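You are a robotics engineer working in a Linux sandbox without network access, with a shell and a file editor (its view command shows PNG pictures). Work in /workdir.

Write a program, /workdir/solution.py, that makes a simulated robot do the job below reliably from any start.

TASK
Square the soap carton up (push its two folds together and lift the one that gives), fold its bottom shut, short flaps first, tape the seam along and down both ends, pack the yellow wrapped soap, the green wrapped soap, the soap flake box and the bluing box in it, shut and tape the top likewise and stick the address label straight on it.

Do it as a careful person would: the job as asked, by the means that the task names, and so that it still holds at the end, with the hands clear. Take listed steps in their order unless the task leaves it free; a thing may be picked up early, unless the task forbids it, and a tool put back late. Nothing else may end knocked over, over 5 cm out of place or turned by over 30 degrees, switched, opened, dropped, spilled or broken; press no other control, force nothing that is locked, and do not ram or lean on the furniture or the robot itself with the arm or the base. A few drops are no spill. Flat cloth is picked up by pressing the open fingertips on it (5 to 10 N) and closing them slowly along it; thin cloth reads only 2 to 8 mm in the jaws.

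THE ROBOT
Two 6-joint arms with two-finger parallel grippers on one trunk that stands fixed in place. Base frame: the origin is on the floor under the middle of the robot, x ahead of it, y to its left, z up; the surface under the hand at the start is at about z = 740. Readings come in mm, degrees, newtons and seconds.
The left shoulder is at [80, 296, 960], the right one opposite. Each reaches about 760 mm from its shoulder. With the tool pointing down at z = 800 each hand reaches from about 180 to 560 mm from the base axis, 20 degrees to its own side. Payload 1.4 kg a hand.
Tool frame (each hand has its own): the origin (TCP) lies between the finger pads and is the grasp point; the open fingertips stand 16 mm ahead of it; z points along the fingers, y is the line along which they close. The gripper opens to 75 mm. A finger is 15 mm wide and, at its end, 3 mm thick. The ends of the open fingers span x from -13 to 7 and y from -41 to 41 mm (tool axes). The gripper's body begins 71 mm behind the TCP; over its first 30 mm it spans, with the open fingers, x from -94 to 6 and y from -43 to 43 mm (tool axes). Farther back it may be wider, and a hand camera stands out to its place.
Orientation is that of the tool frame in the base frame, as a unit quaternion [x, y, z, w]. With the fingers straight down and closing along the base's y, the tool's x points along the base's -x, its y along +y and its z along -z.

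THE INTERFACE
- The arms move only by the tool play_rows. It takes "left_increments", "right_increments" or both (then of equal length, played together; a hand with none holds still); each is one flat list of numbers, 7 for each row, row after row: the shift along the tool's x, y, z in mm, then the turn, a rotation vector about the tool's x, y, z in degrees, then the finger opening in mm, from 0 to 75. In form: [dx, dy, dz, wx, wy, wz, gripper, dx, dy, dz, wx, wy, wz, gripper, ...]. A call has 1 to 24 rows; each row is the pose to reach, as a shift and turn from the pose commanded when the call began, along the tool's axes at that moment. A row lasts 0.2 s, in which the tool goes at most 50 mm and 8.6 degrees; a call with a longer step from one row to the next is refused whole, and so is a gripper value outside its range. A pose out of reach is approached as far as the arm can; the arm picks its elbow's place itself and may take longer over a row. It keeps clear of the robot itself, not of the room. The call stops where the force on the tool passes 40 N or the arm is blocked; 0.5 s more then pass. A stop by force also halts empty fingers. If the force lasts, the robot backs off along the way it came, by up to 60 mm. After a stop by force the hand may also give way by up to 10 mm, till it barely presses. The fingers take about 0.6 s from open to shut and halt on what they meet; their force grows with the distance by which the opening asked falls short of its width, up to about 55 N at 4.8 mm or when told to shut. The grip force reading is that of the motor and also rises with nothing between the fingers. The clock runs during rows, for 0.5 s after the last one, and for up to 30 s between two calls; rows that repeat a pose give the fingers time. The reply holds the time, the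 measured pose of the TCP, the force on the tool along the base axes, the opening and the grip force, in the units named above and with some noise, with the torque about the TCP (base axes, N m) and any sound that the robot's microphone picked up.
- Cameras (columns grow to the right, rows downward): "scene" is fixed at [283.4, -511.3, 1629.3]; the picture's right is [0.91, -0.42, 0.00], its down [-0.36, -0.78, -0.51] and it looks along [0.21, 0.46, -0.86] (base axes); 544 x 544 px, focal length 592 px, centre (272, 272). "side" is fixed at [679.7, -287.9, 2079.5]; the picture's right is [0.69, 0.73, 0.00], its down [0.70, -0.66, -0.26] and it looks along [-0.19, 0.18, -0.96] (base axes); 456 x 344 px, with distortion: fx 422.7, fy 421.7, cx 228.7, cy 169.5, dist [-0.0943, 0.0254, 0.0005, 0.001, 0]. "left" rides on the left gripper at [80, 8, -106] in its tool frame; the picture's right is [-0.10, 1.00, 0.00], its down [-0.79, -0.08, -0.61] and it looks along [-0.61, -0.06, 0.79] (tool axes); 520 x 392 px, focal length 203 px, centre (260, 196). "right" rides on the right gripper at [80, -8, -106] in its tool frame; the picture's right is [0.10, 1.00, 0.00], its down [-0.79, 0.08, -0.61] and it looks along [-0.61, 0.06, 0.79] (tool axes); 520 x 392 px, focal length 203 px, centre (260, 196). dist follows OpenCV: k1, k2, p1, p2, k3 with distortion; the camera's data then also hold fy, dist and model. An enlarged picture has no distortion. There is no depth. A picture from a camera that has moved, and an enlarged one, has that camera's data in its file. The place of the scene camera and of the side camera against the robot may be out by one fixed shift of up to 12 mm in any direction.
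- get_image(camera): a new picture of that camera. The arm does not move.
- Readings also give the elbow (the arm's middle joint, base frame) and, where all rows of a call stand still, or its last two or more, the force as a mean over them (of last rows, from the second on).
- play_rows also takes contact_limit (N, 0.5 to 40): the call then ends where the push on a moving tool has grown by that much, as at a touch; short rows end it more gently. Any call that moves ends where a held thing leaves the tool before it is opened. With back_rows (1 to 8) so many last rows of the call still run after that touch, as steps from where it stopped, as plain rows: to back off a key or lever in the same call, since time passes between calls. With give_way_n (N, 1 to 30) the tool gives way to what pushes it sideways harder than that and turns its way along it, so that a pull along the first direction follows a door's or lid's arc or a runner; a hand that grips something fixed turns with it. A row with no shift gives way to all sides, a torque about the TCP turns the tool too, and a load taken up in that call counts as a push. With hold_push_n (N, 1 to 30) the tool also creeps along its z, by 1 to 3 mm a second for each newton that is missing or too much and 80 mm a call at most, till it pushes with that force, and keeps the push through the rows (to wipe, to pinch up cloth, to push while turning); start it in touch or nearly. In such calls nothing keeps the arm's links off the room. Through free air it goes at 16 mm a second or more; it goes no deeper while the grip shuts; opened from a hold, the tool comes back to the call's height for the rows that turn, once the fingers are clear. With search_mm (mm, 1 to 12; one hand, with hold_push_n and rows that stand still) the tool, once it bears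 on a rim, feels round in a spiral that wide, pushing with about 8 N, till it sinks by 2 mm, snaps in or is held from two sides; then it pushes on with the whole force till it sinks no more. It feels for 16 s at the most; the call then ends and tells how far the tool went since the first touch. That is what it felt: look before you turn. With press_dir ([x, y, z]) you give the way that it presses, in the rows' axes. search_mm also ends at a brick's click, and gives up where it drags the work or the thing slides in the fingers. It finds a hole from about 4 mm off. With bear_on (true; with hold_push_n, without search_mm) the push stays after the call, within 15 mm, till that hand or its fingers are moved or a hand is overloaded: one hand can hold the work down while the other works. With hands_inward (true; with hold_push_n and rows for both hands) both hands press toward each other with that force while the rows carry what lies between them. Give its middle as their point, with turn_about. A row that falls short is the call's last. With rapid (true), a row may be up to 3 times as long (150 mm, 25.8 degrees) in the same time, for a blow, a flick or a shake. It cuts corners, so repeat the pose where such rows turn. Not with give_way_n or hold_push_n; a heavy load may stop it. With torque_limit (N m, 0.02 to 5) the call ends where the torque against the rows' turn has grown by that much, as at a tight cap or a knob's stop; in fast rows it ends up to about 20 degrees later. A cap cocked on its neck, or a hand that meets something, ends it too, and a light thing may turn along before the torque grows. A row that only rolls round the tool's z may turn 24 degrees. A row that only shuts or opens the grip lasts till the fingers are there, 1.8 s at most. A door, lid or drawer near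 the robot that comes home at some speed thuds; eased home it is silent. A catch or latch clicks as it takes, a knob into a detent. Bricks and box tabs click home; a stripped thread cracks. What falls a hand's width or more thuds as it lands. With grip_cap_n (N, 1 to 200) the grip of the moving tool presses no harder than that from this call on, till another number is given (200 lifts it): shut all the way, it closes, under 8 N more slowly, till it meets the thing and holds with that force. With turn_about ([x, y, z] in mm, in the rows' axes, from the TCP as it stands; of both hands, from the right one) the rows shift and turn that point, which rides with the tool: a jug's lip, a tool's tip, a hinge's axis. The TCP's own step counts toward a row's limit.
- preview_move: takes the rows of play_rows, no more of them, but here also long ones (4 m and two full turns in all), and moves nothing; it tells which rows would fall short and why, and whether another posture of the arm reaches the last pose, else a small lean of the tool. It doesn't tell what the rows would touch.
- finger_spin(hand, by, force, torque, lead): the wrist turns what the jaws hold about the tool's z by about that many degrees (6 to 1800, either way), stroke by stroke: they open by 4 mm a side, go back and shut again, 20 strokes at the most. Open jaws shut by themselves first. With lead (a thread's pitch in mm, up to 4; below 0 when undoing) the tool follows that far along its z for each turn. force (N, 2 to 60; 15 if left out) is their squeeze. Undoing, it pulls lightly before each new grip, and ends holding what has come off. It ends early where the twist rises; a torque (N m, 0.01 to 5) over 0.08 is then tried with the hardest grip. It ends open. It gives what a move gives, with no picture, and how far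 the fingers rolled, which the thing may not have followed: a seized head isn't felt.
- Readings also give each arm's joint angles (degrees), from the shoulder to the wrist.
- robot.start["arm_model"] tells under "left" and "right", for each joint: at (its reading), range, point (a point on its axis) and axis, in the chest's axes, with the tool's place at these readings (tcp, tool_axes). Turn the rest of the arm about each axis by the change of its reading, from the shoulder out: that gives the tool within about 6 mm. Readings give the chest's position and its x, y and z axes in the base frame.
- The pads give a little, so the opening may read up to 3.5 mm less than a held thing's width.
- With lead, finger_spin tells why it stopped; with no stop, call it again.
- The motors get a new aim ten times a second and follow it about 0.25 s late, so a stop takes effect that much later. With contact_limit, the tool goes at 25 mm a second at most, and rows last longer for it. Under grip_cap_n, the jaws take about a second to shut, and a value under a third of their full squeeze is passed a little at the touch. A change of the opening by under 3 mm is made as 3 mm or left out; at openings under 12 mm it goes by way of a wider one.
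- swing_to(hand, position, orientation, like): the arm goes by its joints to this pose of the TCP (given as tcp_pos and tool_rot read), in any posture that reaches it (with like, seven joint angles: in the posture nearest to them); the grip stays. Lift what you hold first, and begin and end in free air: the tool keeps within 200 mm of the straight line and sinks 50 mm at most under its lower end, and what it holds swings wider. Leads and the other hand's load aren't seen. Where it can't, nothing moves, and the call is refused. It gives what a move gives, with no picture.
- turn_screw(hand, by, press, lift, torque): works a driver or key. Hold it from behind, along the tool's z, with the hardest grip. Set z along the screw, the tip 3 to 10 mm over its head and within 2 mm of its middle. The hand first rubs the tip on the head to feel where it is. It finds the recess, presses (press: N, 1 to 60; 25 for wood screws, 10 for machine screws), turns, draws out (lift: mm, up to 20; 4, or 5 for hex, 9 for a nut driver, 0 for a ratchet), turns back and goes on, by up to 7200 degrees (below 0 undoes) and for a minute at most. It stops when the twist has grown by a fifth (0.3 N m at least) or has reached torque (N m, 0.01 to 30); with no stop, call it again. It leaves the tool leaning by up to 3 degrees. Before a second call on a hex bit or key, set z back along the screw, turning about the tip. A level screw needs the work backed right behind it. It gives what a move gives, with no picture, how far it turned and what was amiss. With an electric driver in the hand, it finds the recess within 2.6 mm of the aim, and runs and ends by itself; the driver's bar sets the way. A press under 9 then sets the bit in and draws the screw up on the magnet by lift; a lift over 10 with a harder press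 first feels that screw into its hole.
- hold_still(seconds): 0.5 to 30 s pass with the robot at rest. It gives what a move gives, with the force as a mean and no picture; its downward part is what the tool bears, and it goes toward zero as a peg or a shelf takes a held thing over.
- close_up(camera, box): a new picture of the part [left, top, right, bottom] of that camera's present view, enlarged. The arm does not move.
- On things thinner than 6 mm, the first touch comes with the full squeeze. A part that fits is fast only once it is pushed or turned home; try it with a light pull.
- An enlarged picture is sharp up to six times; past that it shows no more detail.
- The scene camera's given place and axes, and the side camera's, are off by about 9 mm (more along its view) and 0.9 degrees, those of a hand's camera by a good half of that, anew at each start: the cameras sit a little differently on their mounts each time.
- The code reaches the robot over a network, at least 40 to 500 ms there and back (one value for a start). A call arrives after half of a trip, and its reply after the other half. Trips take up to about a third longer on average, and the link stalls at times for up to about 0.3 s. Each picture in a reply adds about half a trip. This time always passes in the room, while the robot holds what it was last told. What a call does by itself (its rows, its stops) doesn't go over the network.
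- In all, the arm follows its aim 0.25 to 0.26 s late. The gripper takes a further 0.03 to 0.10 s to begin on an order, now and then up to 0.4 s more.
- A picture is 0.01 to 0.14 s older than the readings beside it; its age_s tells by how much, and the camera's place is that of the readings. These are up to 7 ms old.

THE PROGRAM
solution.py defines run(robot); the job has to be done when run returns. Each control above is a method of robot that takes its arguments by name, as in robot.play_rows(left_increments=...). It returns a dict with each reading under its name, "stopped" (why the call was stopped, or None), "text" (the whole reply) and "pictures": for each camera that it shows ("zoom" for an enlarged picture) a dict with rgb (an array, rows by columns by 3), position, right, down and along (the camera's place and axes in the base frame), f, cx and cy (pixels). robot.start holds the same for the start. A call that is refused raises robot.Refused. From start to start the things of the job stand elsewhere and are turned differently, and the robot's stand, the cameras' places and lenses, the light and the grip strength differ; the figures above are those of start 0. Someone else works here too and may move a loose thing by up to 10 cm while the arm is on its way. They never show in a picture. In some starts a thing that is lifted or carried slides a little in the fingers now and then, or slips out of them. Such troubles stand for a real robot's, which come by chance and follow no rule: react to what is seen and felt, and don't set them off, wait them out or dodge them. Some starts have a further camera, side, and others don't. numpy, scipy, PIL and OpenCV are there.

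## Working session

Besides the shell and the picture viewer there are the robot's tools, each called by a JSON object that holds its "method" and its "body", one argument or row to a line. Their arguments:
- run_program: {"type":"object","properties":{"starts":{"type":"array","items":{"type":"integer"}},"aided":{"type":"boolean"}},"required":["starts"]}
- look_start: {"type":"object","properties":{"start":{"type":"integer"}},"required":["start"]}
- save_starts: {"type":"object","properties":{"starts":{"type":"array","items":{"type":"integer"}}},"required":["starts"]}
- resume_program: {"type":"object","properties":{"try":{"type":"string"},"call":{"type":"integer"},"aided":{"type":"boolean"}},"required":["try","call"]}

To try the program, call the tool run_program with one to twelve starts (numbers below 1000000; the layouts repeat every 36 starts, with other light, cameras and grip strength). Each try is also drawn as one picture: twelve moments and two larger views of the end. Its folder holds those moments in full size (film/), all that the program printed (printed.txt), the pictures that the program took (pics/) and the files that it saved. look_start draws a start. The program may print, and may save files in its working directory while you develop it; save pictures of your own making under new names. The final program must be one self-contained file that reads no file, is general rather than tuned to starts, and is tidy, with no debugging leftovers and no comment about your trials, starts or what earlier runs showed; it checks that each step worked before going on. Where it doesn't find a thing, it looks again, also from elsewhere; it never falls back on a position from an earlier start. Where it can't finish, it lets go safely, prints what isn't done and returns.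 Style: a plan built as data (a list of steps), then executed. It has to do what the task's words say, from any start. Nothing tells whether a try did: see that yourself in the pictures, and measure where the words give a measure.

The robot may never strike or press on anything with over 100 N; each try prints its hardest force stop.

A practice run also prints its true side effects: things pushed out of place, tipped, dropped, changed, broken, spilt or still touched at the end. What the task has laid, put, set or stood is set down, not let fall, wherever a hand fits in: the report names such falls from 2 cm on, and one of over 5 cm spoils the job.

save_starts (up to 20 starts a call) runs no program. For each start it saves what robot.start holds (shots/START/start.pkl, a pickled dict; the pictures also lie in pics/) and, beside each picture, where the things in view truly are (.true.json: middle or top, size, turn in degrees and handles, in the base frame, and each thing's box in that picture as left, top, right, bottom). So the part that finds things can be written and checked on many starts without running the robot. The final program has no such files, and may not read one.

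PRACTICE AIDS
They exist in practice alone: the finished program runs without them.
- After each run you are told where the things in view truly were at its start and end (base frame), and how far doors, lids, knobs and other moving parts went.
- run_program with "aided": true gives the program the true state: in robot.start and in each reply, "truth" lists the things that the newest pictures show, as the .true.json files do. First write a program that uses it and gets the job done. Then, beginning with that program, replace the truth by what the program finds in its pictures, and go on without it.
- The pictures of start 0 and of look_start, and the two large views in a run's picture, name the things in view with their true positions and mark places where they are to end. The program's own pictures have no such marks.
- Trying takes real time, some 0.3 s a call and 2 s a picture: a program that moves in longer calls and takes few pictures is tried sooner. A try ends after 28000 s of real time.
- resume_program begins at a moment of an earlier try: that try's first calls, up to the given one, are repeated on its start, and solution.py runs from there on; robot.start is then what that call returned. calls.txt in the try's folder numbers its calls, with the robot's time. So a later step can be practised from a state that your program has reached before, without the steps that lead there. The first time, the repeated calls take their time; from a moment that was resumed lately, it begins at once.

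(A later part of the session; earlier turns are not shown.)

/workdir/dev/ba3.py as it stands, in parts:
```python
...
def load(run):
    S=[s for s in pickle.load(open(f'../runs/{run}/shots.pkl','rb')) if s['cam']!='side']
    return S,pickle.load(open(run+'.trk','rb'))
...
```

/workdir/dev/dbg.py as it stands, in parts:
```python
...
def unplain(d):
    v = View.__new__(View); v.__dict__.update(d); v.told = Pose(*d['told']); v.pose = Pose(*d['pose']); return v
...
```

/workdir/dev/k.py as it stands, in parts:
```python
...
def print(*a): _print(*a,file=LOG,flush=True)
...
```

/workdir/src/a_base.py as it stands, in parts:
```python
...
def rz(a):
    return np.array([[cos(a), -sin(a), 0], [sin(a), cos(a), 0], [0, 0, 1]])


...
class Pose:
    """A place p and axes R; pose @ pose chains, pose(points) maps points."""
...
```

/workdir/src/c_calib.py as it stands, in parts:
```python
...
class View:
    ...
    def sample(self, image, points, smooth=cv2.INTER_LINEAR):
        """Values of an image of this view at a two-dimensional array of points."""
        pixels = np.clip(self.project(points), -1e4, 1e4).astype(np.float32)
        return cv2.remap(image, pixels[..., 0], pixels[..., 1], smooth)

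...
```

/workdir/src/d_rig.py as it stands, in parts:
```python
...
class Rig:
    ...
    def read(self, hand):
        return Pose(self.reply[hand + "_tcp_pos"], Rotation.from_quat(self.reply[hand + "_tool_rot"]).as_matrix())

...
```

```bash
cd /workdir && cat src/a_base.py src/d_rig.py dev/dbg.py mk last
```

```text
import cv2
import numpy as np
from scipy.optimize import least_squares
from scipy.spatial.transform import Rotation

HANDS = ("left", "right")
TABLE = 740.0


# ---------------------------------------------------------------- geometry

def vec(*values):
    return np.array(values, float)


def unit(v):
    return np.asarray(v, float) / np.linalg.norm(v)


def turn(rotvec):
    """Rotation matrix (or matrices) of a rotation vector in degrees."""
    return Rotation.from_rotvec(np.radians(rotvec)).as_matrix()


def turn_of(matrix):
    return np.degrees(Rotation.from_matrix(matrix).as_rotvec())


def cos(angle):
    return np.cos(np.radians(angle))


def sin(angle):
    return np.sin(np.radians(angle))


def rx(a):
    return np.array([[1, 0, 0], [0, cos(a), -sin(a)], [0, sin(a), cos(a)]])


def ry(a):
    return np.array([[cos(a), 0, sin(a)], [0, 1, 0], [-sin(a), 0, cos(a)]])


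def rz(a):
    return np.array([[cos(a), -sin(a), 0], [sin(a), cos(a), 0], [0, 0, 1]])


def heading(v):
    return float(np.degrees(np.arctan2(v[1], v[0])))


def wrap(angle, period=360.0):
    return (angle + period / 2) % period - period / 2


def tool_axes(z, x):
    """Tool frame with the fingers along z and its x as near to x as can be."""
    z = unit(z)
    x = unit(np.asarray(x, float) - z * np.dot(z, x))
    return np.column_stack([x, np.cross(z, x), z])


DOWN = ry(180)
UP = vec(0, 0, 1)


class Pose:
    """A place p and axes R; pose @ pose chains, pose(points) maps points."""

    def __init__(self, p=(0, 0, 0), R=np.eye(3)):
        self.p, self.R = np.array(p, float), np.array(R, float)

    def __matmul__(self, other):
        return Pose(self(other.p), self.R @ other.R)

    def __call__(self, points):
        return np.asarray(points, float) @ self.R.T + self.p

    def inv(self):
        return Pose(-self.R.T @ self.p, self.R.T)

    def shifted(self, shift):
        return Pose(self.p + shift, self.R)

    def towards(self, other, share):
        twist = turn_of(self.R.T @ other.R)
        return Pose(self.p + share * (other.p - self.p), self.R @ turn(share * twist))

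    def gap(self, other):
        return np.linalg.norm(other.p - self.p), np.linalg.norm(turn_of(self.R.T @ other.R))


# ---------------------------------------------------------------- the arms

SIDE = {"left": -1, "right": 1}
SAFE_RANGE = np.array([[-100, 120], [-60, 110], [24, 168], [-86, 86], [5, 175], [-116, 116.0]])
UPPER_ARM, FOREARM, WRIST = vec(0, 0, 264), vec(-60, 0, 245), vec(0, 0, 73.9)
WRIST_TO_TCP = vec(44, 0, 166.4)


def arm_base(hand):
    return vec(60, -300 * SIDE[hand], 960)


def arm_frames(hand, q):
    """Frames of upper arm, forearm, wrist link and tool for six joint angles."""
    s = SIDE[hand]
    upper = Pose(arm_base(hand), rz(s * q[0])) @ Pose((20, 0, 0), ry(q[1]))
    fore = upper @ Pose(UPPER_ARM, ry(q[2]))
    wrist = fore @ Pose(FOREARM, ry(q[3]))
    tool = wrist @ Pose(WRIST, rx(s * (q[4] - 90)) @ rz(s * q[5])) @ Pose(WRIST_TO_TCP)
    return upper, fore, wrist, tool


def forward(hand, q):
    return arm_frames(hand, q)[-1]


def inverse(hand, pose):
    """Joint angles for a tool pose; too far away, the elbow angle comes out too small."""
    s = SIDE[hand]
    centre = pose(-WRIST_TO_TCP) - arm_base(hand)
    yaw = heading(centre)
    local = rz(-yaw) @ pose.R
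    lean = np.degrees(np.arcsin(np.clip(-local[1, 2], -1, 1)))
    pitch = wrap(heading(local[[2, 0], 2]) - 135) + 135
    roll = heading(((ry(pitch) @ rx(lean)).T @ local)[:, 0])
    out = np.hypot(centre[0], centre[1]) - 20 - WRIST[2] * sin(pitch)
    up = centre[2] - WRIST[2] * cos(pitch)
    a, b = UPPER_ARM[2], np.linalg.norm(FOREARM)
    bend_cos = (out ** 2 + up ** 2 - a * a - b * b) / (2 * a * b)
    bend = np.degrees(np.arccos(np.clip(bend_cos, -1, 1)))
    shoulder = heading((up, out)) - heading((a + b * cos(bend), b * sin(bend)))
    elbow = bend + heading((FOREARM[2], -FOREARM[0])) - 100 * max(0.0, bend_cos - 1)
    return vec(s * yaw, shoulder, elbow, pitch - shoulder - elbow, 90 + s * lean, s * roll)


def sag(q):
    """How far the joints give under the arm's own weight, beyond their readings."""
    pitch = q[1] + q[2] + q[3]
    hang = 0.9 * sin(pitch) * cos(q[4] - 90) + 0.5 * sin(pitch) - 0.22 * cos(pitch)
    lean = 0.5 * cos(pitch) * -sin(q[4] - 90)
    fore = 3.2 * sin(q[1] + q[2] - 14) + hang
    upper = 8.0 * sin(q[1]) + fore
    return vec(0, 0.04 * upper, 0.04 * fore, 0.45 * hang + 0.14 * np.tanh(hang / 0.05),
               0.45 * lean + 0.14 * np.tanh(lean / 0.05), 0)

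# ---------------------------------------------------------------- moving

class Trouble(Exception):
    """A step did not work out."""


class Rig:
    """The robot in true coordinates: corrects readings and commands by the calibration."""

    def __init__(self, robot):
        self.robot, self.reply = robot, robot.start
        self.offsets = {h: np.zeros(6) for h in HANDS}
        self.scene_shift = np.zeros(6)
        self.told = {h: self.read(h) for h in HANDS}
        self.aim = {h: self.pose(h) for h in HANDS}
        self.grip = {h: float(np.clip(round(self.opening(h)), 0, 75)) for h in HANDS}
        self.nominal_mounts = {h: Pose((80, -8 * SIDE[h], -106), tool_axes(
            (-0.6097, 0.0597 * SIDE[h], 0.7902), (0.0974 * SIDE[h], 0.9953, 0))) for h in HANDS}
        self.mounts = dict(self.nominal_mounts)

    def read(self, hand):
        return Pose(self.reply[hand + "_tcp_pos"], Rotation.from_quat(self.reply[hand + "_tool_rot"]).as_matrix())

    def opening(self, hand):
        return self.reply[hand + "_opening"]

    def force(self, hand):
        return np.array(self.reply.get(hand + "_mean force", self.reply[hand + "_ft_force"]), float)

    def to_true(self, hand, pose):
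        q = inverse(hand, pose)
        return forward(hand, q + sag(q) + self.offsets[hand])

    def to_read(self, hand, pose):
        q = inverse(hand, pose) - self.offsets[hand]
        return forward(hand, np.clip(q - sag(q), SAFE_RANGE[:, 0], SAFE_RANGE[:, 1]))

    def pose(self, hand):
        return self.to_true(hand, self.read(hand))

    def room(self, hand, pose):
        """Degrees that the joints have left to their ends at this pose."""
        q = inverse(hand, pose) - self.offsets[hand]
        return min((q - SAFE_RANGE[:, 0]).min(), (SAFE_RANGE[:, 1] - q).min())

    def adopt(self, calibration):
        self.offsets, self.mounts = calibration["offsets"], calibration["mounts"]
        self.scene_shift = calibration["scene"]
        self.aim = {h: self.to_true(h, self.told[h]) for h in HANDS}

    def look(self, camera, box=None):
        if box is None:
            picture = self.robot.get_image(camera=camera)["pictures"][camera]
        else:
            picture = self.robot.close_up(camera=camera, box=[int(v) for v in box])["pictures"]["zoom"]
        view = View(picture, camera)
        if camera == "scene":
            view.pose = nudged(view.told, self.scene_shift)
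            return view
        tool = view.told @ self.nominal_mounts[camera].inv()
        view.joints = inverse(camera, tool)
        view.tool = self.to_true(camera, tool)
        view.pose = view.tool @ self.mounts[camera]
        if box is None:
            for outline in GRIPPER_OUTLINE:
                cv2.fillPoly(view.free, [np.array(outline)], 0)
        return view

    def follow(self, paths, grips=None, step=35.0, spin=7.0, rest=0, **options):
        """Leads one or both hands through lists of poses in step; returns why it stopped, or None."""
        grips = {h: float((grips or {}).get(h, self.grip[h])) for h in paths}
        last = {h: self.aim[h] for h in paths}
        rows = []
        for k in range(max(len(path) for path in paths.values())):
            goal = {h: path[min(k, len(path) - 1)] for h, path in paths.items()}
            gaps = np.array([last[h].gap(goal[h]) for h in paths]).max(0)
            count = max(1, int(np.ceil(max(gaps[0] / step, gaps[1] / spin) - 1e-6)))
            rows += [{h: last[h].towards(goal[h], (i + 1) / count) for h in paths} for i in range(count)]
            last = goal
        rows += [rows[-1]] * rest
        self.grip.update(grips)
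        for first in range(0, len(rows), 24):
            chunk, increments = rows[first:first + 24], {}
            for h in paths:
                shifts = [self.told[h].inv() @ self.to_read(h, row[h]) for row in chunk]
                increments[h + "_increments"] = [float(v) for s in shifts for v in (*s.p, *turn_of(s.R), grips[h])]
            self.reply = self.robot.play_rows(**increments, **options)
            stopped = self.reply["stopped"] or next((k for k in self.reply if "short" in k), None)
            if stopped: log('STOP', stopped, [l for l in self.reply["text"].split(chr(10)) if not l.startswith(('left_', 'right_', 'chest', 'time')) and 'allow a turn' not in l])  # DEV
            for h in paths:
                self.told[h] = self.read(h) if stopped else self.to_read(h, chunk[-1][h])
                self.aim[h] = self.pose(h) if stopped else chunk[-1][h]
            if stopped:
                return stopped
        return None

    def go(self, hand, *poses, grip=None, **options):
        return self.follow({hand: poses}, None if grip is None else {hand: grip}, **options)

    def joint_path(self, hand, goal, start=None):
        """Poses on the way to a goal along a straight line in joint space."""
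        a, b = inverse(hand, start or self.aim[hand]), inverse(hand, goal)
        count = int(np.abs(b - a).max() / 3) + 1
        fine = [forward(hand, a + (b - a) * i / count) for i in range(count + 1)]
        path = [fine[0]]
        for pose, after in zip(fine[1:], fine[2:]):
            far, turned = path[-1].gap(after)
            if far > 44 or turned > 7.8:
                path.append(pose)
        return path[1:] + [goal]

    def set_grip(self, hand, grip, rest=3, **options):
        return self.go(hand, self.aim[hand], grip=grip, rest=rest, **options)

    def settle(self, hand, goal, within=1.5, tries=3):
        """Moves the command on until the hand itself stands at the goal."""
        for _ in range(tries):
            at = self.pose(hand)
            far, turned = at.gap(goal)
            if far < within and turned < within:
                break
            aim = self.aim[hand]
            self.go(hand, Pose(aim.p + 0.9 * (goal.p - at.p), turn(0.9 * turn_of(goal.R @ at.R.T)) @ aim.R), rest=1)


SURVEY = [(6, 5, 104, 66, 90, 5), (-12, 8, 100, 62, 112, -62), (14, -2, 108, 62, 118, -100),
          (20, 22, 80, 48, 80, -75), (8, 8, 116, 42, 56, 40), (20, 18, 86, 76, 72, 85)]


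def survey(rig):
    """Both hands look at the table from several postures; calibrates from these views."""
    views = []
    for joints in SURVEY:
        rig.follow({h: rig.joint_path(h, forward(h, joints)) for h in HANDS}, {h: 75 for h in HANDS},
                   step=45, spin=8, rest=2)
        views += [rig.look(h) for h in HANDS]
        if joints is SURVEY[1]:
            views.append(rig.look("scene"))
    calibration = calibrate(views, rig.nominal_mounts)
    rig.adopt(calibration)
    return views, calibration

# ---- dev helpers
import pickle, time
np.set_printoptions(linewidth=200, suppress=True, precision=1)
LOG = open('log.txt', 'w')
def log(*a): print(*a, file=LOG, flush=True)
def st(rig, tag=''):
    for h in HANDS:
        P = rig.pose(h); Aim = rig.aim[h]
        log(' ', tag, h[0], 't=%.0f' % rig.reply['time_s'], 'p', P.p, 'err', P.p - Aim.p, turn_of(P.R @ Aim.R.T), 'F', rig.force(h), 'op', rig.opening(h), 'room %.0f' % rig.room(h, Aim), rig.reply['stopped'] or '')
def truth(rig, cam='scene', tag='', quiet=False):
    r = rig.robot.get_image(camera=cam); T = r.get('truth') or []
    if isinstance(T, dict): T = T.get('things', T)
    D = {}
    for t in T: D.setdefault(t['name'].replace('soap carton ', ''), t)
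    if not quiet:
        c = D.get('soap carton', {})
        log('TRUTH', tag, c.get('centre'), c.get('yaw'), c.get('tilt'), {''.join(w[0] for w in k.split()) if 'flap' in k else k: t['now'] for k, t in sorted(D.items()) if 'now' in t})
    return D
def zoom(rig, X, size, cam='scene'):
    v = View(rig.robot.start['pictures'][cam], cam) if cam in rig.robot.start.get('pictures', {}) else rig.look(cam)
    u = v.project(X); r = size / 2 * v.f / np.linalg.norm(np.array(X) - v.pose.p); h, w = v.rgb.shape[:2]
    r = min(r, min(h, w) / 2); u = np.clip(u, r, [w - r, h - r])
    return rig.robot.close_up(camera=cam, box=[int(x) for x in (u[0] - r, u[1] - r, u[0] + r, u[1] + r)])
def dump(name, x): pickle.dump(x, open(name, 'wb'))
def plain(v): return dict(rgb=v.rgb, camera=v.camera, f=v.f, centre=v.centre, told=(v.told.p, v.told.R), pose=(v.pose.p, v.pose.R), free=v.free, joints=getattr(v, 'joints', None))
def unplain(d):
    v = View.__new__(View); v.__dict__.update(d); v.told = Pose(*d['told']); v.pose = Pose(*d['pose']); return v
def cal_from(x, rig):
    x = np.array(x)
    return dict(offsets={'left': x[:6], 'right': x[12:18]}, mounts={'left': nudged(rig.nominal_mounts['left'], x[6:12]), 'right': nudged(rig.nominal_mounts['right'], x[18:24])}, scene=x[24:30])
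CAL={0:[-1.4, -0.46, -0.05, -1.85, -2.83, -2.9, -3.0, 1.21, -1.38, -0.13, -0.18, -0.0, 0.72, -0.78, -0.12, -3.34, 0.33, -4.19, 6.71, -1.41, -2.65, 0.43, -0.16, 0.05, -1.81, -10.08, 18.84, 0.26, 0.29, 0.59],
9:[0.38, -0.94, 0.37, -1.96, 1.23, 0.87, 6.01, 0.67, -4.61, -0.06, -0.37, -0.25, 0.19, -0.71, 0.02, -1.29, 1.16, -0.73, -0.11, 5.57, -6.93, 0.11, 0.2, 0.24, 10.43, -8.74, 1.06, -0.35, -0.16, 0.19]}
def dev_rig(robot,n):
    rig=Rig(robot); rig.adopt(cal_from(CAL[n],rig)); return rig
#!/bin/sh
cd /workdir; cat src/[a-y]_*.py dev/dbg.py "$@" > solution.py; python3 -m py_compile solution.py; date +%T
#!/bin/bash
# usage: last cols size pattern n [start]
cd /workdir; date +%T; R=$(ls -d runs/*_start${5:-*} | tail -1); echo $R; cut -c1-220 $R/log.txt | tail -${N:-60}
[ -n "$1" ] && python3 dev/tile.py $1 $2 $(ls $R/pics/*.png | grep -E "$3" | sort | tail -$4)
exit 0
```

```bash
cd /workdir && cat src/c_calib.py && cat dev/e5.py && cat shots/0/pics/*scene*.true.json | head -150
```

```text
# ---------------------------------------------------------------- pictures

class View:
    """A picture with the pose of its camera (axes: right, down, along)."""

    def __init__(self, picture, camera, pose=None):
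        self.rgb, self.camera = picture["rgb"], camera
        self.f, self.centre = picture["f"], vec(picture["cx"], picture["cy"])
        axes = np.column_stack([picture[k] for k in ("right", "down", "along")])
        self.told = Pose(picture["position"], Rotation.from_matrix(axes).as_matrix())
        self.pose = pose or self.told
        self.free = np.ones(self.rgb.shape[:2], np.uint8)

    def project(self, points):
        """Array indices (column, row) of points; those behind the camera land far outside."""
        local = (np.asarray(points, float) - self.pose.p) @ self.pose.R
        depth = local[..., 2:]
        pixels = self.centre - 0.5 + self.f * local[..., :2] / np.maximum(depth, 5)
        return np.where(depth > 5, pixels, -1e4)

    def rays(self, pixels):
        flat = (np.asarray(pixels, float) + 0.5 - self.centre) / self.f
        return np.concatenate([flat, np.ones_like(flat[..., :1])], -1) @ self.pose.R.T

    def on_level(self, pixels, z):
        rays = self.rays(pixels)
        return self.pose.p + rays * (z - self.pose.p[2]) / np.minimum(rays[..., 2:], -1e-3)

    def sample(self, image, points, smooth=cv2.INTER_LINEAR):
        """Values of an image of this view at a two-dimensional array of points."""
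        pixels = np.clip(self.project(points), -1e4, 1e4).astype(np.float32)
        return cv2.remap(image, pixels[..., 0], pixels[..., 1], smooth)

    def sees(self, points):
        return self.sample(self.free, points, cv2.INTER_NEAREST) > 0


def level_grid(xs, ys, z):
    x, y = np.meshgrid(xs, ys, indexing="ij")
    return np.stack([x, y, np.full_like(x, z)], -1)


# ---------------------------------------------------------------- self-calibration

FINGERTIPS = np.array([[7, -39.8, 15.7], [7, 39.8, 15.7]])
GRIPPER_OUTLINE = ([[85, 290], [120, 225], [192, 155], [224, 160], [224, 290]],
                   [[296, 290], [296, 160], [328, 155], [400, 225], [445, 290]],
                   [[85, 258], [445, 258], [440, 340], [410, 392], [110, 392], [85, 340]])


def find_fingertips(views):
    """Pixels of both open fingertips: they are the part that is colourless in every view."""
    colour = np.percentile([v.rgb[140:230].astype(np.float32) @ vec(1.5, 0, -1) for v in views], 70, axis=0)
    colour = cv2.resize(colour.astype(np.float32), None, fx=4, fy=4, interpolation=cv2.INTER_CUBIC)
    tips = []
    for first, last in ((170, 245), (275, 350)):
        part = colour[:, 4 * first:4 * last]
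        dark = part < (np.percentile(part[-80:], 15) + np.median(part[:80])) / 2
        labels = cv2.connectedComponents(dark.astype(np.uint8))[1]
        rows, columns = np.nonzero(labels == np.bincount(labels[-1][labels[-1] > 0]).argmax())
        top = rows.min()
        tips.append([first + (columns[rows < top + 10].mean() + 0.5) / 4, 140 + top / 4])
    return np.array(tips) - 0.5


def table_features(view, step=1.5):
    """SIFT features of the view as seen from straight above: pixels, places, descriptors."""
    xs, ys = np.arange(140, 860, step), np.arange(-660, 480, step)
    grid = level_grid(xs, ys, TABLE + 18)
    grey = view.sample(cv2.cvtColor(view.rgb, cv2.COLOR_RGB2GRAY), grid, cv2.INTER_CUBIC)
    sharp = (grid - view.pose.p) @ view.pose.R[:, 2] < 2.8 * view.f
    usable = cv2.erode((view.sees(grid) & sharp).astype(np.uint8), np.ones((11, 11)))
    sift = cv2.SIFT_create(contrastThreshold=0.008, edgeThreshold=12)
    keys = {k.pt: k for k in sift.detect(grey, usable)}.values()
    keys = sorted(keys, key=lambda k: -k.response)[:1100]
    for key in keys:
        key.angle = 0
    keys, looks = sift.compute(grey, keys)
    if len(keys) < 20:
        return None
    cells = np.array([k.pt for k in keys]) - 0.25
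    places = grid[0, 0] + step * np.column_stack([cells[:, 1], cells[:, 0], 0 * cells[:, 0]])
    return view.project(places), places, np.sqrt(looks / (looks.sum(1, keepdims=True) + 1e-6))


def match_features(view_a, a, view_b, b):
    """Index pairs of features that look alike, lie near each other and fit one camera motion."""
    distance = 2 - 2 * a[2] @ b[2].T
    rows = np.arange(len(distance))
    best = distance.argmin(1)
    first, mutual = distance[rows, best], distance.argmin(0)[best] == rows
    distance[rows, best] = 9
    near = np.linalg.norm(a[1] - b[1][best], axis=1) < 140
    rows = rows[mutual & near & (first < 0.7 * distance.min(1)) & (first < 0.28)]
    if len(rows) < 10:
        return []
    flat_a = (a[0][rows] - view_a.centre) / view_a.f
    flat_b = (b[0][best[rows]] - view_b.centre) / view_b.f
    fits = cv2.findEssentialMat(flat_a, flat_b, np.eye(3), cv2.RANSAC, 0.99, 0.006, 200)[1]
    if fits is None or fits.sum() < 10:
        return []
    return [(i, best[i]) for i in rows[fits[:, 0] > 0]]


def feature_tracks(views):
    """Points seen in several views: for each sighting its view, point and pixel; first guesses."""
    found = [table_features(view) for view in views]
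    parent = {}

    def root(key):
        while parent.setdefault(key, key) != key:
            key = parent[key]
        return key

    for i, a in enumerate(found):
        for j, b in enumerate(found[:i]):
            if a and b:
                for m, n in match_features(views[i], a, views[j], b):
                    parent[root((i, m))] = root((j, n))
    groups = {}
    for key in list(parent):
        groups.setdefault(root(key), []).append(key)
    groups = [g for g in groups.values() if len({i for i, _ in g}) == len(g)]
    sightings = [(i, n, *found[i][0][m]) for n, g in enumerate(groups) for i, m in g]
    points = np.array([np.mean([found[i][1][m] for i, m in g], 0) for g in groups])
    table = np.array(sightings)
    return table[:, 0].astype(int), table[:, 1].astype(int), table[:, 2:], points


def table_points(points, spread):
    """Which of the well-measured points lie in the lowest plane that holds many of them."""
    sure = (spread < 4) & (np.abs(points[:, 2] - TABLE) < 30)
    x, y, z = (points - vec(420, -100, TABLE)).T
    best, most = sure & False, 0
    for slope_x in np.arange(-0.03, 0.031, 0.005):
        for slope_y in np.arange(-0.02, 0.021, 0.004):
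            height = z - slope_x * x - slope_y * y
            above = height[sure] - np.arange(-16, 16)[:, None]
            score = np.exp(-(above / 2) ** 2).sum(1) - ((above < -4) & (above > -16)).sum(1)
            if score.max() > most:
                best, most = sure & (np.abs(height - score.argmax() + 16) < 3), score.max()
    return best


def bundle_adjust(views, tracks, pose_of, prior, count):
    """Fits parameters and points to the sightings. pose_of(i) gives the indices of the
    parameters of view i and its pose as a function of them; prior(x) gives further residuals."""
    seen_in, seen, pixels, points = tracks
    x, points = np.zeros(count), points.copy()
    focal = np.array([v.f for v in views])[seen_in, None]
    centre = np.array([v.centre - 0.5 for v in views])[seen_in]
    on_table = np.zeros(len(points), bool)
    for scale in (20, 20, 8, 8, 4, 2, 2, 1, 1, 0.8, 0.8, 0.7, 0.7, 0.7):
        poses, slopes = [], np.zeros((len(views), 6, count))
        for i in range(len(views)):
            indices, pose_at = pose_of(i)
            poses.append(pose_at(x[indices]))
            for k, nudge in zip(indices, 0.01 * np.eye(len(indices))):
                moved = pose_at(x[indices] + nudge)
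                spin = moved.R @ poses[i].R.T
                slopes[i, :, k] = 100 * np.r_[moved.p - poses[i].p, spin[2, 1], spin[0, 2], spin[1, 0]]
        axes = np.array([p.R for p in poses])[seen_in]
        offset = points[seen] - np.array([p.p for p in poses])[seen_in]
        local = np.einsum("nji,nj->ni", axes, offset)
        depth = np.maximum(local[:, 2:], 20)
        miss = centre + focal * local[:, :2] / depth - pixels
        weight = 1 / (1 + (miss ** 2).sum(1, keepdims=True) / scale ** 2) ** 0.75 / max(0.6, scale / 2)
        lens = np.concatenate([np.tile(np.eye(2), (len(miss), 1, 1)), -(local[:, :2] / depth)[..., None]], 2)
        by_point = (weight * focal / depth)[..., None] * lens @ axes.transpose(0, 2, 1)
        by_x = np.concatenate([-by_point, np.cross(by_point, offset[:, None])], 2) @ slopes[seen_in]
        both = np.concatenate([by_point, by_x, (weight * miss)[..., None]], 2)
        sums = np.zeros((len(points), 3, 4 + count))
        np.add.at(sums, seen, by_point.transpose(0, 2, 1) @ both)
        hold = 1 / np.where(on_table, 3.0, 30.0 if scale > 3 else 200.0) ** 2
        sums[:, :, :3] += 1e-6 * np.eye(3)
        sums[:, 2, 2] += hold
        sums[:, 2, -1] += hold * (points[:, 2] - TABLE - 18 * ~on_table)
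        solved = np.linalg.solve(sums[:, :, :3], sums[:, :, 3:])
        rows = both[:, :, 3:].reshape(-1, count + 1)
        normal = rows.T @ rows - sums[:, :, 3:].reshape(-1, count + 1).T @ solved.reshape(-1, count + 1)
        extra = prior(x)
        extra = np.column_stack([100 * (prior(x + d) - extra) for d in 0.01 * np.eye(count)] + [extra])
        normal += extra.T @ extra
        step = -np.linalg.solve(normal[:count, :count], normal[:count, -1])
        x += step
        points -= solved[:, :, :-1] @ step + solved[:, :, -1]
        spread = np.sqrt(np.linalg.inv(sums[:, :, :3])[:, 2, 2])
        if scale == 0.8:
            on_table = table_points(points, spread)
    return x, points, spread, np.linalg.norm(miss, axis=1)


def nudged(pose, change):
    return Pose(pose.p + change[:3], turn(change[3:6]) @ pose.R)


def calibrate(views, mounts):
    """Joint offsets, camera mounts and the scene camera's pose from views of the table.
    Hand views carry their joint readings as .joints; mounts are the cameras' nominal poses."""
    tips = {h: find_fingertips([v for v in views if v.camera == h]) for h in HANDS}
    lens = {v.camera: v for v in views}
    first = {"left": 0, "right": 12, "scene": 24}
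    count = 30 + 6 * len(views)
    spread = np.r_[[1, 1, 1, 3, 3, 3, 3.5, 3.5, 3.5, 0.35, 0.35, 0.35] * 2, [9] * 3, [0.7] * 3,
                   [0.1, 0.04, 0.04, 0.08, 0.15, 0.15] * len(views)]

    def pose_of(i):
        view = views[i]
        start = first[view.camera]
        if view.camera == "scene":
            return np.arange(start, start + 6), lambda x: nudged(view.told, x)
        joints = view.joints + sag(view.joints)
        return (np.r_[start:start + 12, 30 + 6 * i:36 + 6 * i],
                lambda x: forward(view.camera, joints + x[:6] + x[12:]) @ nudged(mounts[view.camera], x[6:12]))

    def tip_misses(hand, x):
        local = nudged(mounts[hand], x[first[hand] + 6:first[hand] + 12]).inv()(FINGERTIPS)
        return (lens[hand].centre - 0.5 + lens[hand].f * local[:, :2] / local[:, 2:] - tips[hand]).ravel()

    def prior(x):
        return np.concatenate([x / spread] + [tip_misses(h, x) / 0.5 for h in HANDS])

    tracks = feature_tracks(views)
    x, points, depth_spread, miss = bundle_adjust(views, tracks, pose_of, prior, count)
    for i, view in enumerate(views):
        indices, pose_at = pose_of(i)
        view.pose = pose_at(x[indices])
    good = {c: sum(int(np.sum((tracks[0] == i) & (miss < 1))) for i, v in enumerate(views) if v.camera == c)
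            for c in first}
    return dict(offsets={h: x[first[h]:first[h] + 6] for h in HANDS},
                mounts={h: nudged(mounts[h], x[first[h] + 6:first[h] + 12]) for h in HANDS},
                scene=x[24:30], good=good, points=points[depth_spread < 3], x=x,
                tips=[tip_misses(h, x) for h in HANDS], miss=np.median(miss))
def run(robot):
    rig=dev_rig(robot,0)
    C=Pose((400,-65,740))
    L=lambda v,z,t=-10: C@Pose((0,v,z),rx(t)@DOWN)
    rig.follow({'left':[L(140,150),L(140,14)],'right':[L(-310,150,25),L(-310,13,25)]},{'left':0,'right':0})
    rig.follow({'left':[L(120,14)],'right':[L(-290,13,25)]},step=5); st(rig,'in'); truth(rig)
    rig.follow({'left':[L(112,14)],'right':[L(-280,13,25)]},step=5); st(rig,'in'); truth(rig,'right')
    def arc(th):
        k=min(1,th/40)
        return L(-120-173*cos(th)+12*(1-k)-3*k,3+173*sin(th)+4*(1-k)-8*k,25-25*min(1,th/70))
    a=2
    for b in (6,12,25,45,70,90,110):
        rig.go('right',*[arc(t) for t in np.linspace(a,b,6)[1:]],step=8); a=b
        st(rig,f'th{b}'); truth(rig,'side')
    zoom(rig,(400,-65,830),450)
    rig.go('right',*[arc(t) for t in np.linspace(a,80,6)[1:]],step=8);truth(rig)
    rig.go('right',*[arc(t) for t in np.linspace(80,50,6)[1:]],step=8);truth(rig)
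    rig.go('right',L(-330,200,0));truth(rig)
    rig.reply=robot.hold_still(seconds=10);truth(rig)
{"time_s": 0.0, "things": [{"name": "soap carton", "centre": [400.0, -65.0, 742.0], "size": [240.0, 101.0, 4.0], "yaw": -90.0, "tilt": 0, "foot_top_z": [740.0, 743.0]}, {"name": "wrapped soap", "centre": [345.0, 318.0, 759.0], "size": [95.0, 44.0, 38.0], "yaw": -5.0, "tilt": 0, "foot_top_z": [740.0, 778.0], "box": [141, 134, 154, 149]}, {"name": "soap carton inside", "top": [355.0, -65.0, 828.0], "size": [228.0, 158.0], "yaw": -90.0}, {"name": "wrapped soap", "centre": [252.0, 228.0, 759.0], "size": [95.0, 44.0, 38.0], "yaw": -19.0, "tilt": 0, "foot_top_z": [740.0, 778.0], "box": [69, 190, 105, 221]}, {"name": "soap flake box", "centre": [425.0, 140.0, 759.0], "size": [100.0, 52.0, 38.0], "yaw": 0.0, "tilt": 0, "foot_top_z": [740.0, 778.0], "box": [171, 181, 232, 231]}, {"name": "bluing box", "centre": [449.0, 272.0, 756.0], "size": [70.0, 46.0, 32.0], "yaw": -96.0, "tilt": 0, "foot_top_z": [740.0, 772.0], "box": [172, 134, 205, 175]}, {"name": "address label", "centre": [545.0, 195.0, 815.0], "size": [76.0, 114.0, 0.0], "yaw": -90.0, "tilt": 0, "foot_top_z": [814.0, 816.0], "box": [212, 121, 284, 169]}, {"name": "soap carton left bottom flap", "centre": [310.0, -30.0, 749.0], "handles": [[275.0, -57.0, 750.0]], "moves": "turns", "axis": [0.0, -1.0, 0.03], "pivot": [353.0, -30.0, 749.0], "now": 0.0, "shut_open": [90.0, 0.0], "box": [137, 260, 218, 356]}, {"name": "soap carton front bottom flap", "centre": [306.0, -65.0, 742.0], "handles": [[271.0, -26.0, 742.0]], "moves": "turns", "axis": [0.0, 1.0, 0.0], "pivot": [349.0, -65.0, 742.0], "now": 0.0, "shut_open": [90.0, 0.0], "box": [136, 279, 216, 376]}, {"name": "soap carton left wall", "centre": [400.0, -30.0, 749.0], "moves":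 "turns", "axis": [-1.0, 0.0, 0.0], "pivot": [400.0, -115.0, 750.0], "now": 2.0, "shut_open": [90.0, 0.0], "box": [182, 240, 271, 336]}, {"name": "soap carton left top flap", "centre": [490.0, -30.0, 749.0], "handles": [[525.0, -30.0, 749.0]], "moves": "turns", "axis": [0.0, 1.0, -0.03], "pivot": [447.0, -30.0, 749.0], "now": 0.0, "shut_open": [90.0, 0.0], "box": [232, 225, 315, 313]}, {"name": "soap carton back bottom flap", "centre": [306.0, -235.0, 752.0], "handles": [[272.0, -274.0, 752.0]], "moves": "turns", "axis": [0.0, -1.0, 0.0], "pivot": [349.0, -235.0, 752.0], "now": 0.0, "shut_open": [90.0, 0.0], "box": [168, 339, 278, 499]}, {"name": "soap carton front top flap", "centre": [494.0, -65.0, 742.0], "handles": [[529.0, -65.0, 742.0]], "moves": "turns", "axis": [0.0, -1.0, 0.0], "pivot": [451.0, -65.0, 742.0], "now": 0.0, "shut_open": [90.0, 0.0], "box": [272, 225, 317, 314]}, {"name": "soap carton back wall", "centre": [400.0, -235.0, 752.0], "moves": "turns", "axis": [-1.0, 0.0, 0.0], "pivot": [400.0, -355.0, 750.0], "now": 178.0, "shut_open": [90.0, 0.0], "box": [216, 313, 342, 475]}, {"name": "soap carton right bottom flap", "centre": [310.0, -270.0, 745.0], "handles": [[275.0, -243.0, 744.0]], "moves": "turns", "axis": [0.0, 1.0, -0.03], "pivot": [353.0, -270.0, 745.0], "now": -0.0, "shut_open": [90.0, 0.0], "box": [227, 473, 277, 498]}, {"name": "label feeder", "centre": [571.0, 195.0, 777.0], "size": [120.0, 118.0, 75.0], "yaw": -90.0, "tilt": 0, "foot_top_z": [740.0, 815.0], "box": [221, 110, 302, 195]}]}
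```

View /workdir/start0/pics/000_scene.png

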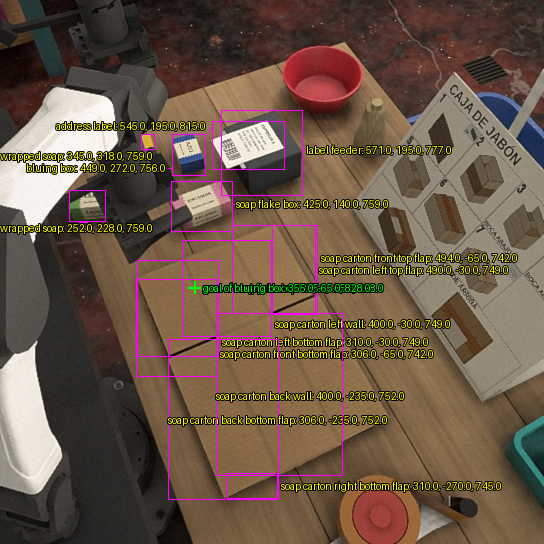

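View /workdir/start0/pics/000_side.png

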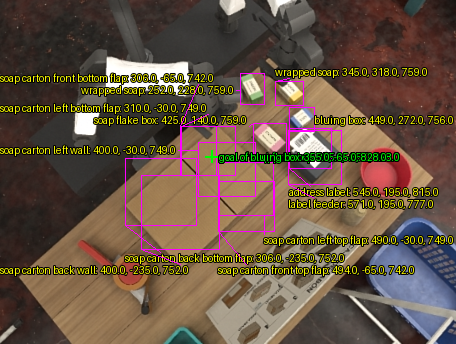

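View /workdir/dev/t.png

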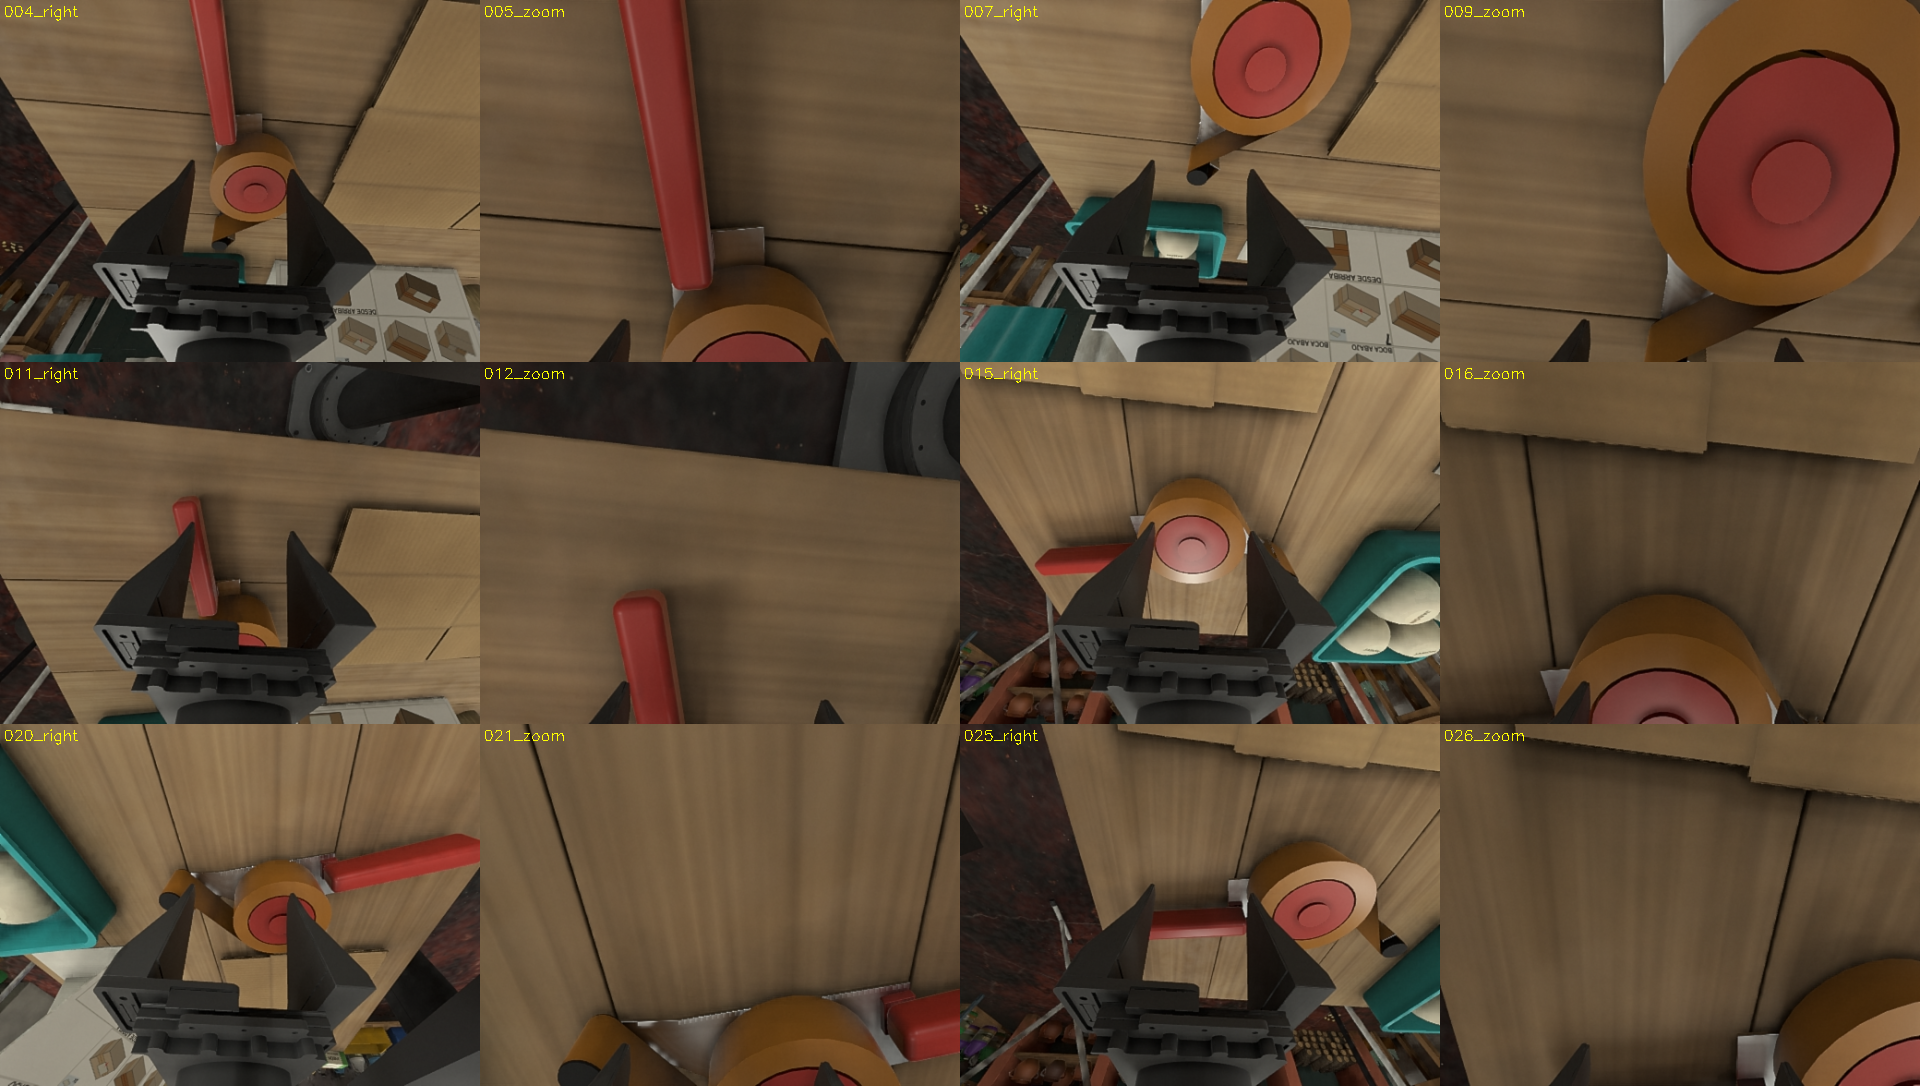

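```bash
cd /workdir && cat dev/e6.py; cat runs/012_start0/log.txt; ls runs/012_start0 runs/012_start0/pics; cat start0/pics/000_side.true.json 2>/dev/null | head -c 300; python3 - <<'E'
import json
for t in json.load(open('/workdir/shots/0/pics/000_side.true.json'))['things']:
    t.pop('box',None); print(t)
E
```

```text
def run(robot):
    rig=dev_rig(robot,0); V=[]
    for p,R in [((400,-490,850),DOWN),((500,-490,840),DOWN),((320,-500,840),ry(10)@DOWN),((470,-430,830),rz(-90)@DOWN),((500,-530,840),rz(80)@DOWN),((350,-450,830),rz(-90)@DOWN)]:
        P=Pose(p,R); rig.go('right',*rig.joint_path('right',P),rest=2); st(rig)
        v=rig.look('right'); V.append(plain(v)); z=rig.look('right',(130,0,390,196)); V.append(plain(z))
    D=truth(rig,'right'); log(D.get('red tape gun'))
    dump('v.pkl',V)
    rig.reply=robot.play_rows(right_increments=[x for i in range(1,9) for x in (-40*i,0,-20*i,0,0,0,75)]); log(rig.reply['text'],list(rig.reply))
   l t=7 p [ 323.3  234.9 1004.3] err [ 0.1  0.1 -0. ] [ 0. -0.  0.] F [-0.1 -0.1 -0.2] op 75.1 room 4 
   r t=7 p [ 398.5 -491.4  856. ] err [-1.5 -1.4  6. ] [-0.4 -0.4 -0.4] F [-2.2  1.5  0.4] op 75.1 room 23 
   l t=10 p [ 323.3  234.9 1004.3] err [ 0.1  0.1 -0. ] [ 0. -0.  0.] F [ 0.1  0.  -0.2] op 75.1 room 4 
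   r t=10 p [ 496.7 -493.2  823.2] err [ -3.3  -3.2 -16.8] [0.4 1.3 0.2] F [ 2.9 -1.6 -0.2] op 75.1 room -2 
   l t=15 p [ 323.3  234.9 1004.3] err [ 0.1  0.1 -0. ] [ 0. -0.  0.] F [0.3 0.1 0.6] op 75.1 room 4 
   r t=15 p [ 312.6 -493.2  831.9] err [-7.4  6.8 -8.1] [ 1.5  1.4 -0.3] F [ 1.4 -0.1 -1.6] op 75.1 room 23 
   l t=20 p [ 323.3  234.8 1004.3] err [ 0.1  0.  -0. ] [ 0. -0.  0.] F [0.1 0.2 0.1] op 75.1 room 4 
   r t=20 p [ 466.6 -433.3  833.7] err [-3.4 -3.3  3.7] [-0.5  0.1  0.1] F [-5.7  1.7 -0.1] op 75.1 room 24 
   l t=30 p [ 323.3  234.9 1004.3] err [ 0.1  0.1 -0. ] [ 0. -0.  0.] F [ 0.1  0.2 -0.3] op 75.1 room 4 
   r t=30 p [ 498.6 -532.5  843.4] err [-1.4 -2.5  3.4] [-0.2 -0.3 -1. ] F [-6.4  2.5 -0.8] op 75.1 room 14 
   l t=38 p [ 323.3  234.9 1004.3] err [ 0.1  0.1 -0. ] [ 0. -0.  0.] F [ 0.2 -0.1 -0. ] op 75.1 room 4 
   r t=38 p [ 349.5 -449.1  827.1] err [-0.5  0.9 -2.9] [0.4 0.4 0.5] F [ 3.  -1.7 -0.7] op 75.1 room 37 
TRUTH  [400.0, -65.0, 742.0] -90.0 0 {'bbf': 0.0, 'btf': 0.0, 'back wall': 178.0, 'lbf': 0.0, 'rbf': -0.0, 'rtf': -0.0, 'right wall': 2.0}
{'name': 'red tape gun', 'centre': [409.0, -486.0, 769.0], 'size': [307.0, 125.0, 58.0], 'yaw': 10.0, 'tilt': 0, 'foot_top_z': [740.0, 798.0], 'handles': [[320.0, -519.0, 769.0]]}
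time_s: 41.5
left_tcp_pos: [317.2, 235.3, 1004.0]
left_tool_rot: [0.001, 1.0, 0.0, 0.0]
left_ft_force: [0.0, 0.3, -0.3]
left_moment: [0.0, 0.01, -0.02]
left_opening: 75.1
left_gripper_force: 0.0
left_joint angles: [12.2, 8.0, 0.0, 90.6, 81.4, 90.0, 12.1]
left_elbow: [114.9, 288.0, 1221.1]
right_tcp_pos: [329.8, -640.3, 924.5]
right_tool_rot: [0.739, 0.674, -0.002, -0.023]
right_ft_force: [0.1, 0.4, 0.8]
right_moment: [0.07, -0.03, -0.05]
right_opening: 75.1
right_gripper_force: 0.0
right_joint angles: [-55.1, 52.4, 0.0, 41.8, 88.5, 90.5, 40.2]
right_elbow: [191.1, -488.0, 1121.1]
right hand out of reach, approached as far as the arm can: row 5 (row 5: joint 4 at its end (1 is at the shoulder); short by 8.0 mm and 0.0 degrees)
right joints allow a turn about the tool's z of: [70.0, 0.0]
chest position: [-0.1, -0.1, 960.1]
chest axes: [[1.0, -0.0001, 0.0], [0.0001, 1.0, 0.0], [0.0, 0.0, 1.0]] ['stopped', 'text', 'time_s', 'left_tcp_pos', 'left_tool_rot', 'left_ft_force', 'left_moment', 'left_opening', 'left_gripper_force', 'left_joint angles', 'left_elbow', 'right_tcp_pos', 'right_tool_rot', 'right_ft_force', 'right_moment', 'right_opening', 'right_gripper_force', 'right_joint angles', 'right_elbow', 'right hand out of reach, approached as far as the arm can', "right joints allow a turn about the tool's z of", 'chest position', 'chest axes', 'truth', 'pictures']
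runs/012_start0:
calls.txt
film
film.png
log.txt
pics
printed.txt
solution.py
v.pkl

runs/012_start0/pics:
000_left.json
000_left.png
000_right.json
000_right.png
000_scene.json
000_scene.png
000_side.json
000_side.png
004_right.json
004_right.png
005_zoom.json
005_zoom.png
007_right.json
007_right.png
009_zoom.json
009_zoom.png
011_right.json
011_right.png
012_zoom.json
012_zoom.png
015_right.json
015_right.png
016_zoom.json
016_zoom.png
020_right.json
020_right.png
021_zoom.json
021_zoom.png
025_right.json
025_right.png
026_zoom.json
026_zoom.png
027_right.json
027_right.png
{'name': 'soap carton', 'centre': [400.0, -65.0, 742.0], 'size': [240.0, 101.0, 4.0], 'yaw': -90.0, 'tilt': 0, 'foot_top_z': [740.0, 743.0]}
{'name': 'wrapped soap', 'centre': [345.0, 318.0, 759.0], 'size': [95.0, 44.0, 38.0], 'yaw': -5.0, 'tilt': 0, 'foot_top_z': [740.0, 778.0]}
{'name': 'soap carton inside', 'top': [355.0, -65.0, 828.0], 'size': [228.0, 158.0], 'yaw': -90.0}
{'name': 'wrapped soap', 'centre': [252.0, 228.0, 759.0], 'size': [95.0, 44.0, 38.0], 'yaw': -19.0, 'tilt': 0, 'foot_top_z': [740.0, 778.0]}
{'name': 'soap flake box', 'centre': [425.0, 140.0, 759.0], 'size': [100.0, 52.0, 38.0], 'yaw': 0.0, 'tilt': 0, 'foot_top_z': [740.0, 778.0]}
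{'name': 'bluing box', 'centre': [449.0, 272.0, 756.0], 'size': [70.0, 46.0, 32.0], 'yaw': -96.0, 'tilt': 0, 'foot_top_z': [740.0, 772.0]}
{'name': 'address label', 'centre': [545.0, 195.0, 815.0], 'size': [76.0, 114.0, 0.0], 'yaw': -90.0, 'tilt': 0, 'foot_top_z': [814.0, 816.0]}
{'name': 'soap carton left bottom flap', 'centre': [310.0, -30.0, 749.0], 'handles': [[275.0, -57.0, 750.0]], 'moves': 'turns', 'axis': [0.0, -1.0, 0.03], 'pivot': [353.0, -30.0, 749.0], 'now': 0.0, 'shut_open': [90.0, 0.0]}
{'name': 'soap carton front bottom flap', 'centre': [306.0, -65.0, 742.0], 'handles': [[271.0, -26.0, 742.0]], 'moves': 'turns', 'axis': [0.0, 1.0, 0.0], 'pivot': [349.0, -65.0, 742.0], 'now': 0.0, 'shut_open': [90.0, 0.0]}
{'name': 'soap carton left wall', 'centre': [400.0, -30.0, 749.0], 'moves': 'turns', 'axis': [-1.0, 0.0, 0.0], 'pivot': [400.0, -115.0, 750.0], 'now': 2.0, 'shut_open': [90.0, 0.0]}
{'name': 'soap carton left top flap', 'centre': [490.0, -30.0, 749.0], 'handles': [[525.0, -30.0, 749.0]], 'moves': 'turns', 'axis': [0.0, 1.0, -0.03], 'pivot': [447.0, -30.0, 749.0], 'now': 0.0, 'shut_open': [90.0, 0.0]}
{'name': 'soap carton back bottom flap', 'centre': [306.0, -235.0, 752.0], 'handles': [[272.0, -274.0, 752.0]], 'moves': 'turns', 'axis': [0.0, -1.0, 0.0], 'pivot': [349.0, -235.0, 752.0], 'now': 0.0, 'shut_open': [90.0, 0.0]}
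{'name': 'soap carton front top flap', 'centre': [494.0, -65.0, 742.0], 'handles': [[529.0, -65.0, 742.0]], 'moves': 'turns', 'axis': [0.0, -1.0, 0.0], 'pivot': [451.0, -65.0, 742.0], 'now': 0.0, 'shut_open': [90.0, 0.0]}
{'name': 'soap carton back wall', 'centre': [400.0, -235.0, 752.0], 'moves': 'turns', 'axis': [-1.0, 0.0, 0.0], 'pivot': [400.0, -355.0, 750.0], 'now': 178.0, 'shut_open': [90.0, 0.0]}
{'name': 'soap carton right bottom flap', 'centre': [310.0, -270.0, 745.0], 'handles': [[275.0, -243.0, 744.0]], 'moves': 'turns', 'axis': [0.0, 1.0, -0.03], 'pivot': [353.0, -270.0, 745.0], 'now': -0.0, 'shut_open': [90.0, 0.0]}
{'name': 'label feeder', 'centre': [571.0, 195.0, 777.0], 'size': [120.0, 118.0, 75.0], 'yaw': -90.0, 'tilt': 0, 'foot_top_z': [740.0, 815.0]}
```

```bash
cd /workdir && sed -i 's/if "short" in k/if "out of reach" in k/' src/d_rig.py && cat > dev/lib.py <<'E'
import glob, os
os.chdir('/workdir/dev')
for f in sorted(glob.glob('/workdir/src/[a-y]_*.py')) + ['/workdir/dev/dbg.py']:
    exec(compile(open(f).read(), f, 'exec'))
os.chdir('/workdir')
def log(*a): print(*a)
def save(img, name='t'): cv2.imwrite(f'/workdir/dev/{name}.png', img[..., ::-1])
def grid_of(ims, cols):
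    h = max(i.shape[0] for i in ims); w = max(i.shape[1] for i in ims)
    ims = [np.pad(i, ((0, h - i.shape[0]), (0, w - i.shape[1]), (0, 0))) for i in ims]
    ims += [np.zeros_like(ims[0])] * (-len(ims) % cols)
    return np.vstack([np.hstack(ims[i:i + cols]) for i in range(0, len(ims), cols)])
E
cat > dev/g1.py <<'E'
exec(open('/workdir/dev/lib.py').read())
V=[unplain(d) for d in pickle.load(open('runs/012_start0/v.pkl','rb'))]
G=Pose((409,-486,0),rz(10))
ims=[]
for k,z in [(0,797),(2,797),(3,797),(8,797),(10,797),(8,743),(0,781),(4,781)]:
    v=V[k]; s=0.4
    a=np.arange(-170,190,s); b=np.arange(80,-80,-s)
    A,B=np.meshgrid(a,b); P=G(np.stack([A,B,0*A+z],-1))
    im=v.sample(v.rgb,P,cv2.INTER_CUBIC)
    for t in range(-160,190,20):
        x=int((t+170)/s); cv2.line(im,(x,0),(x,8),(0,255,0)); cv2.putText(im,str(t),(x-10,20),0,.35,(255,255,0))
        for u in range(-60,80,20): cv2.circle(im,(x,int((80-u)/s)),1,(0,255,0),-1)
    for u in range(-60,80,20): cv2.putText(im,str(u),(0,int((80-u)/s)),0,.35,(255,255,0))
    cv2.putText(im,f'{k} z={z}',(5,390),0,.6,(255,255,255))
    ims.append(im)
save(grid_of(ims,2))
E
python3 dev/g1.py
```

```text
(no output)
```

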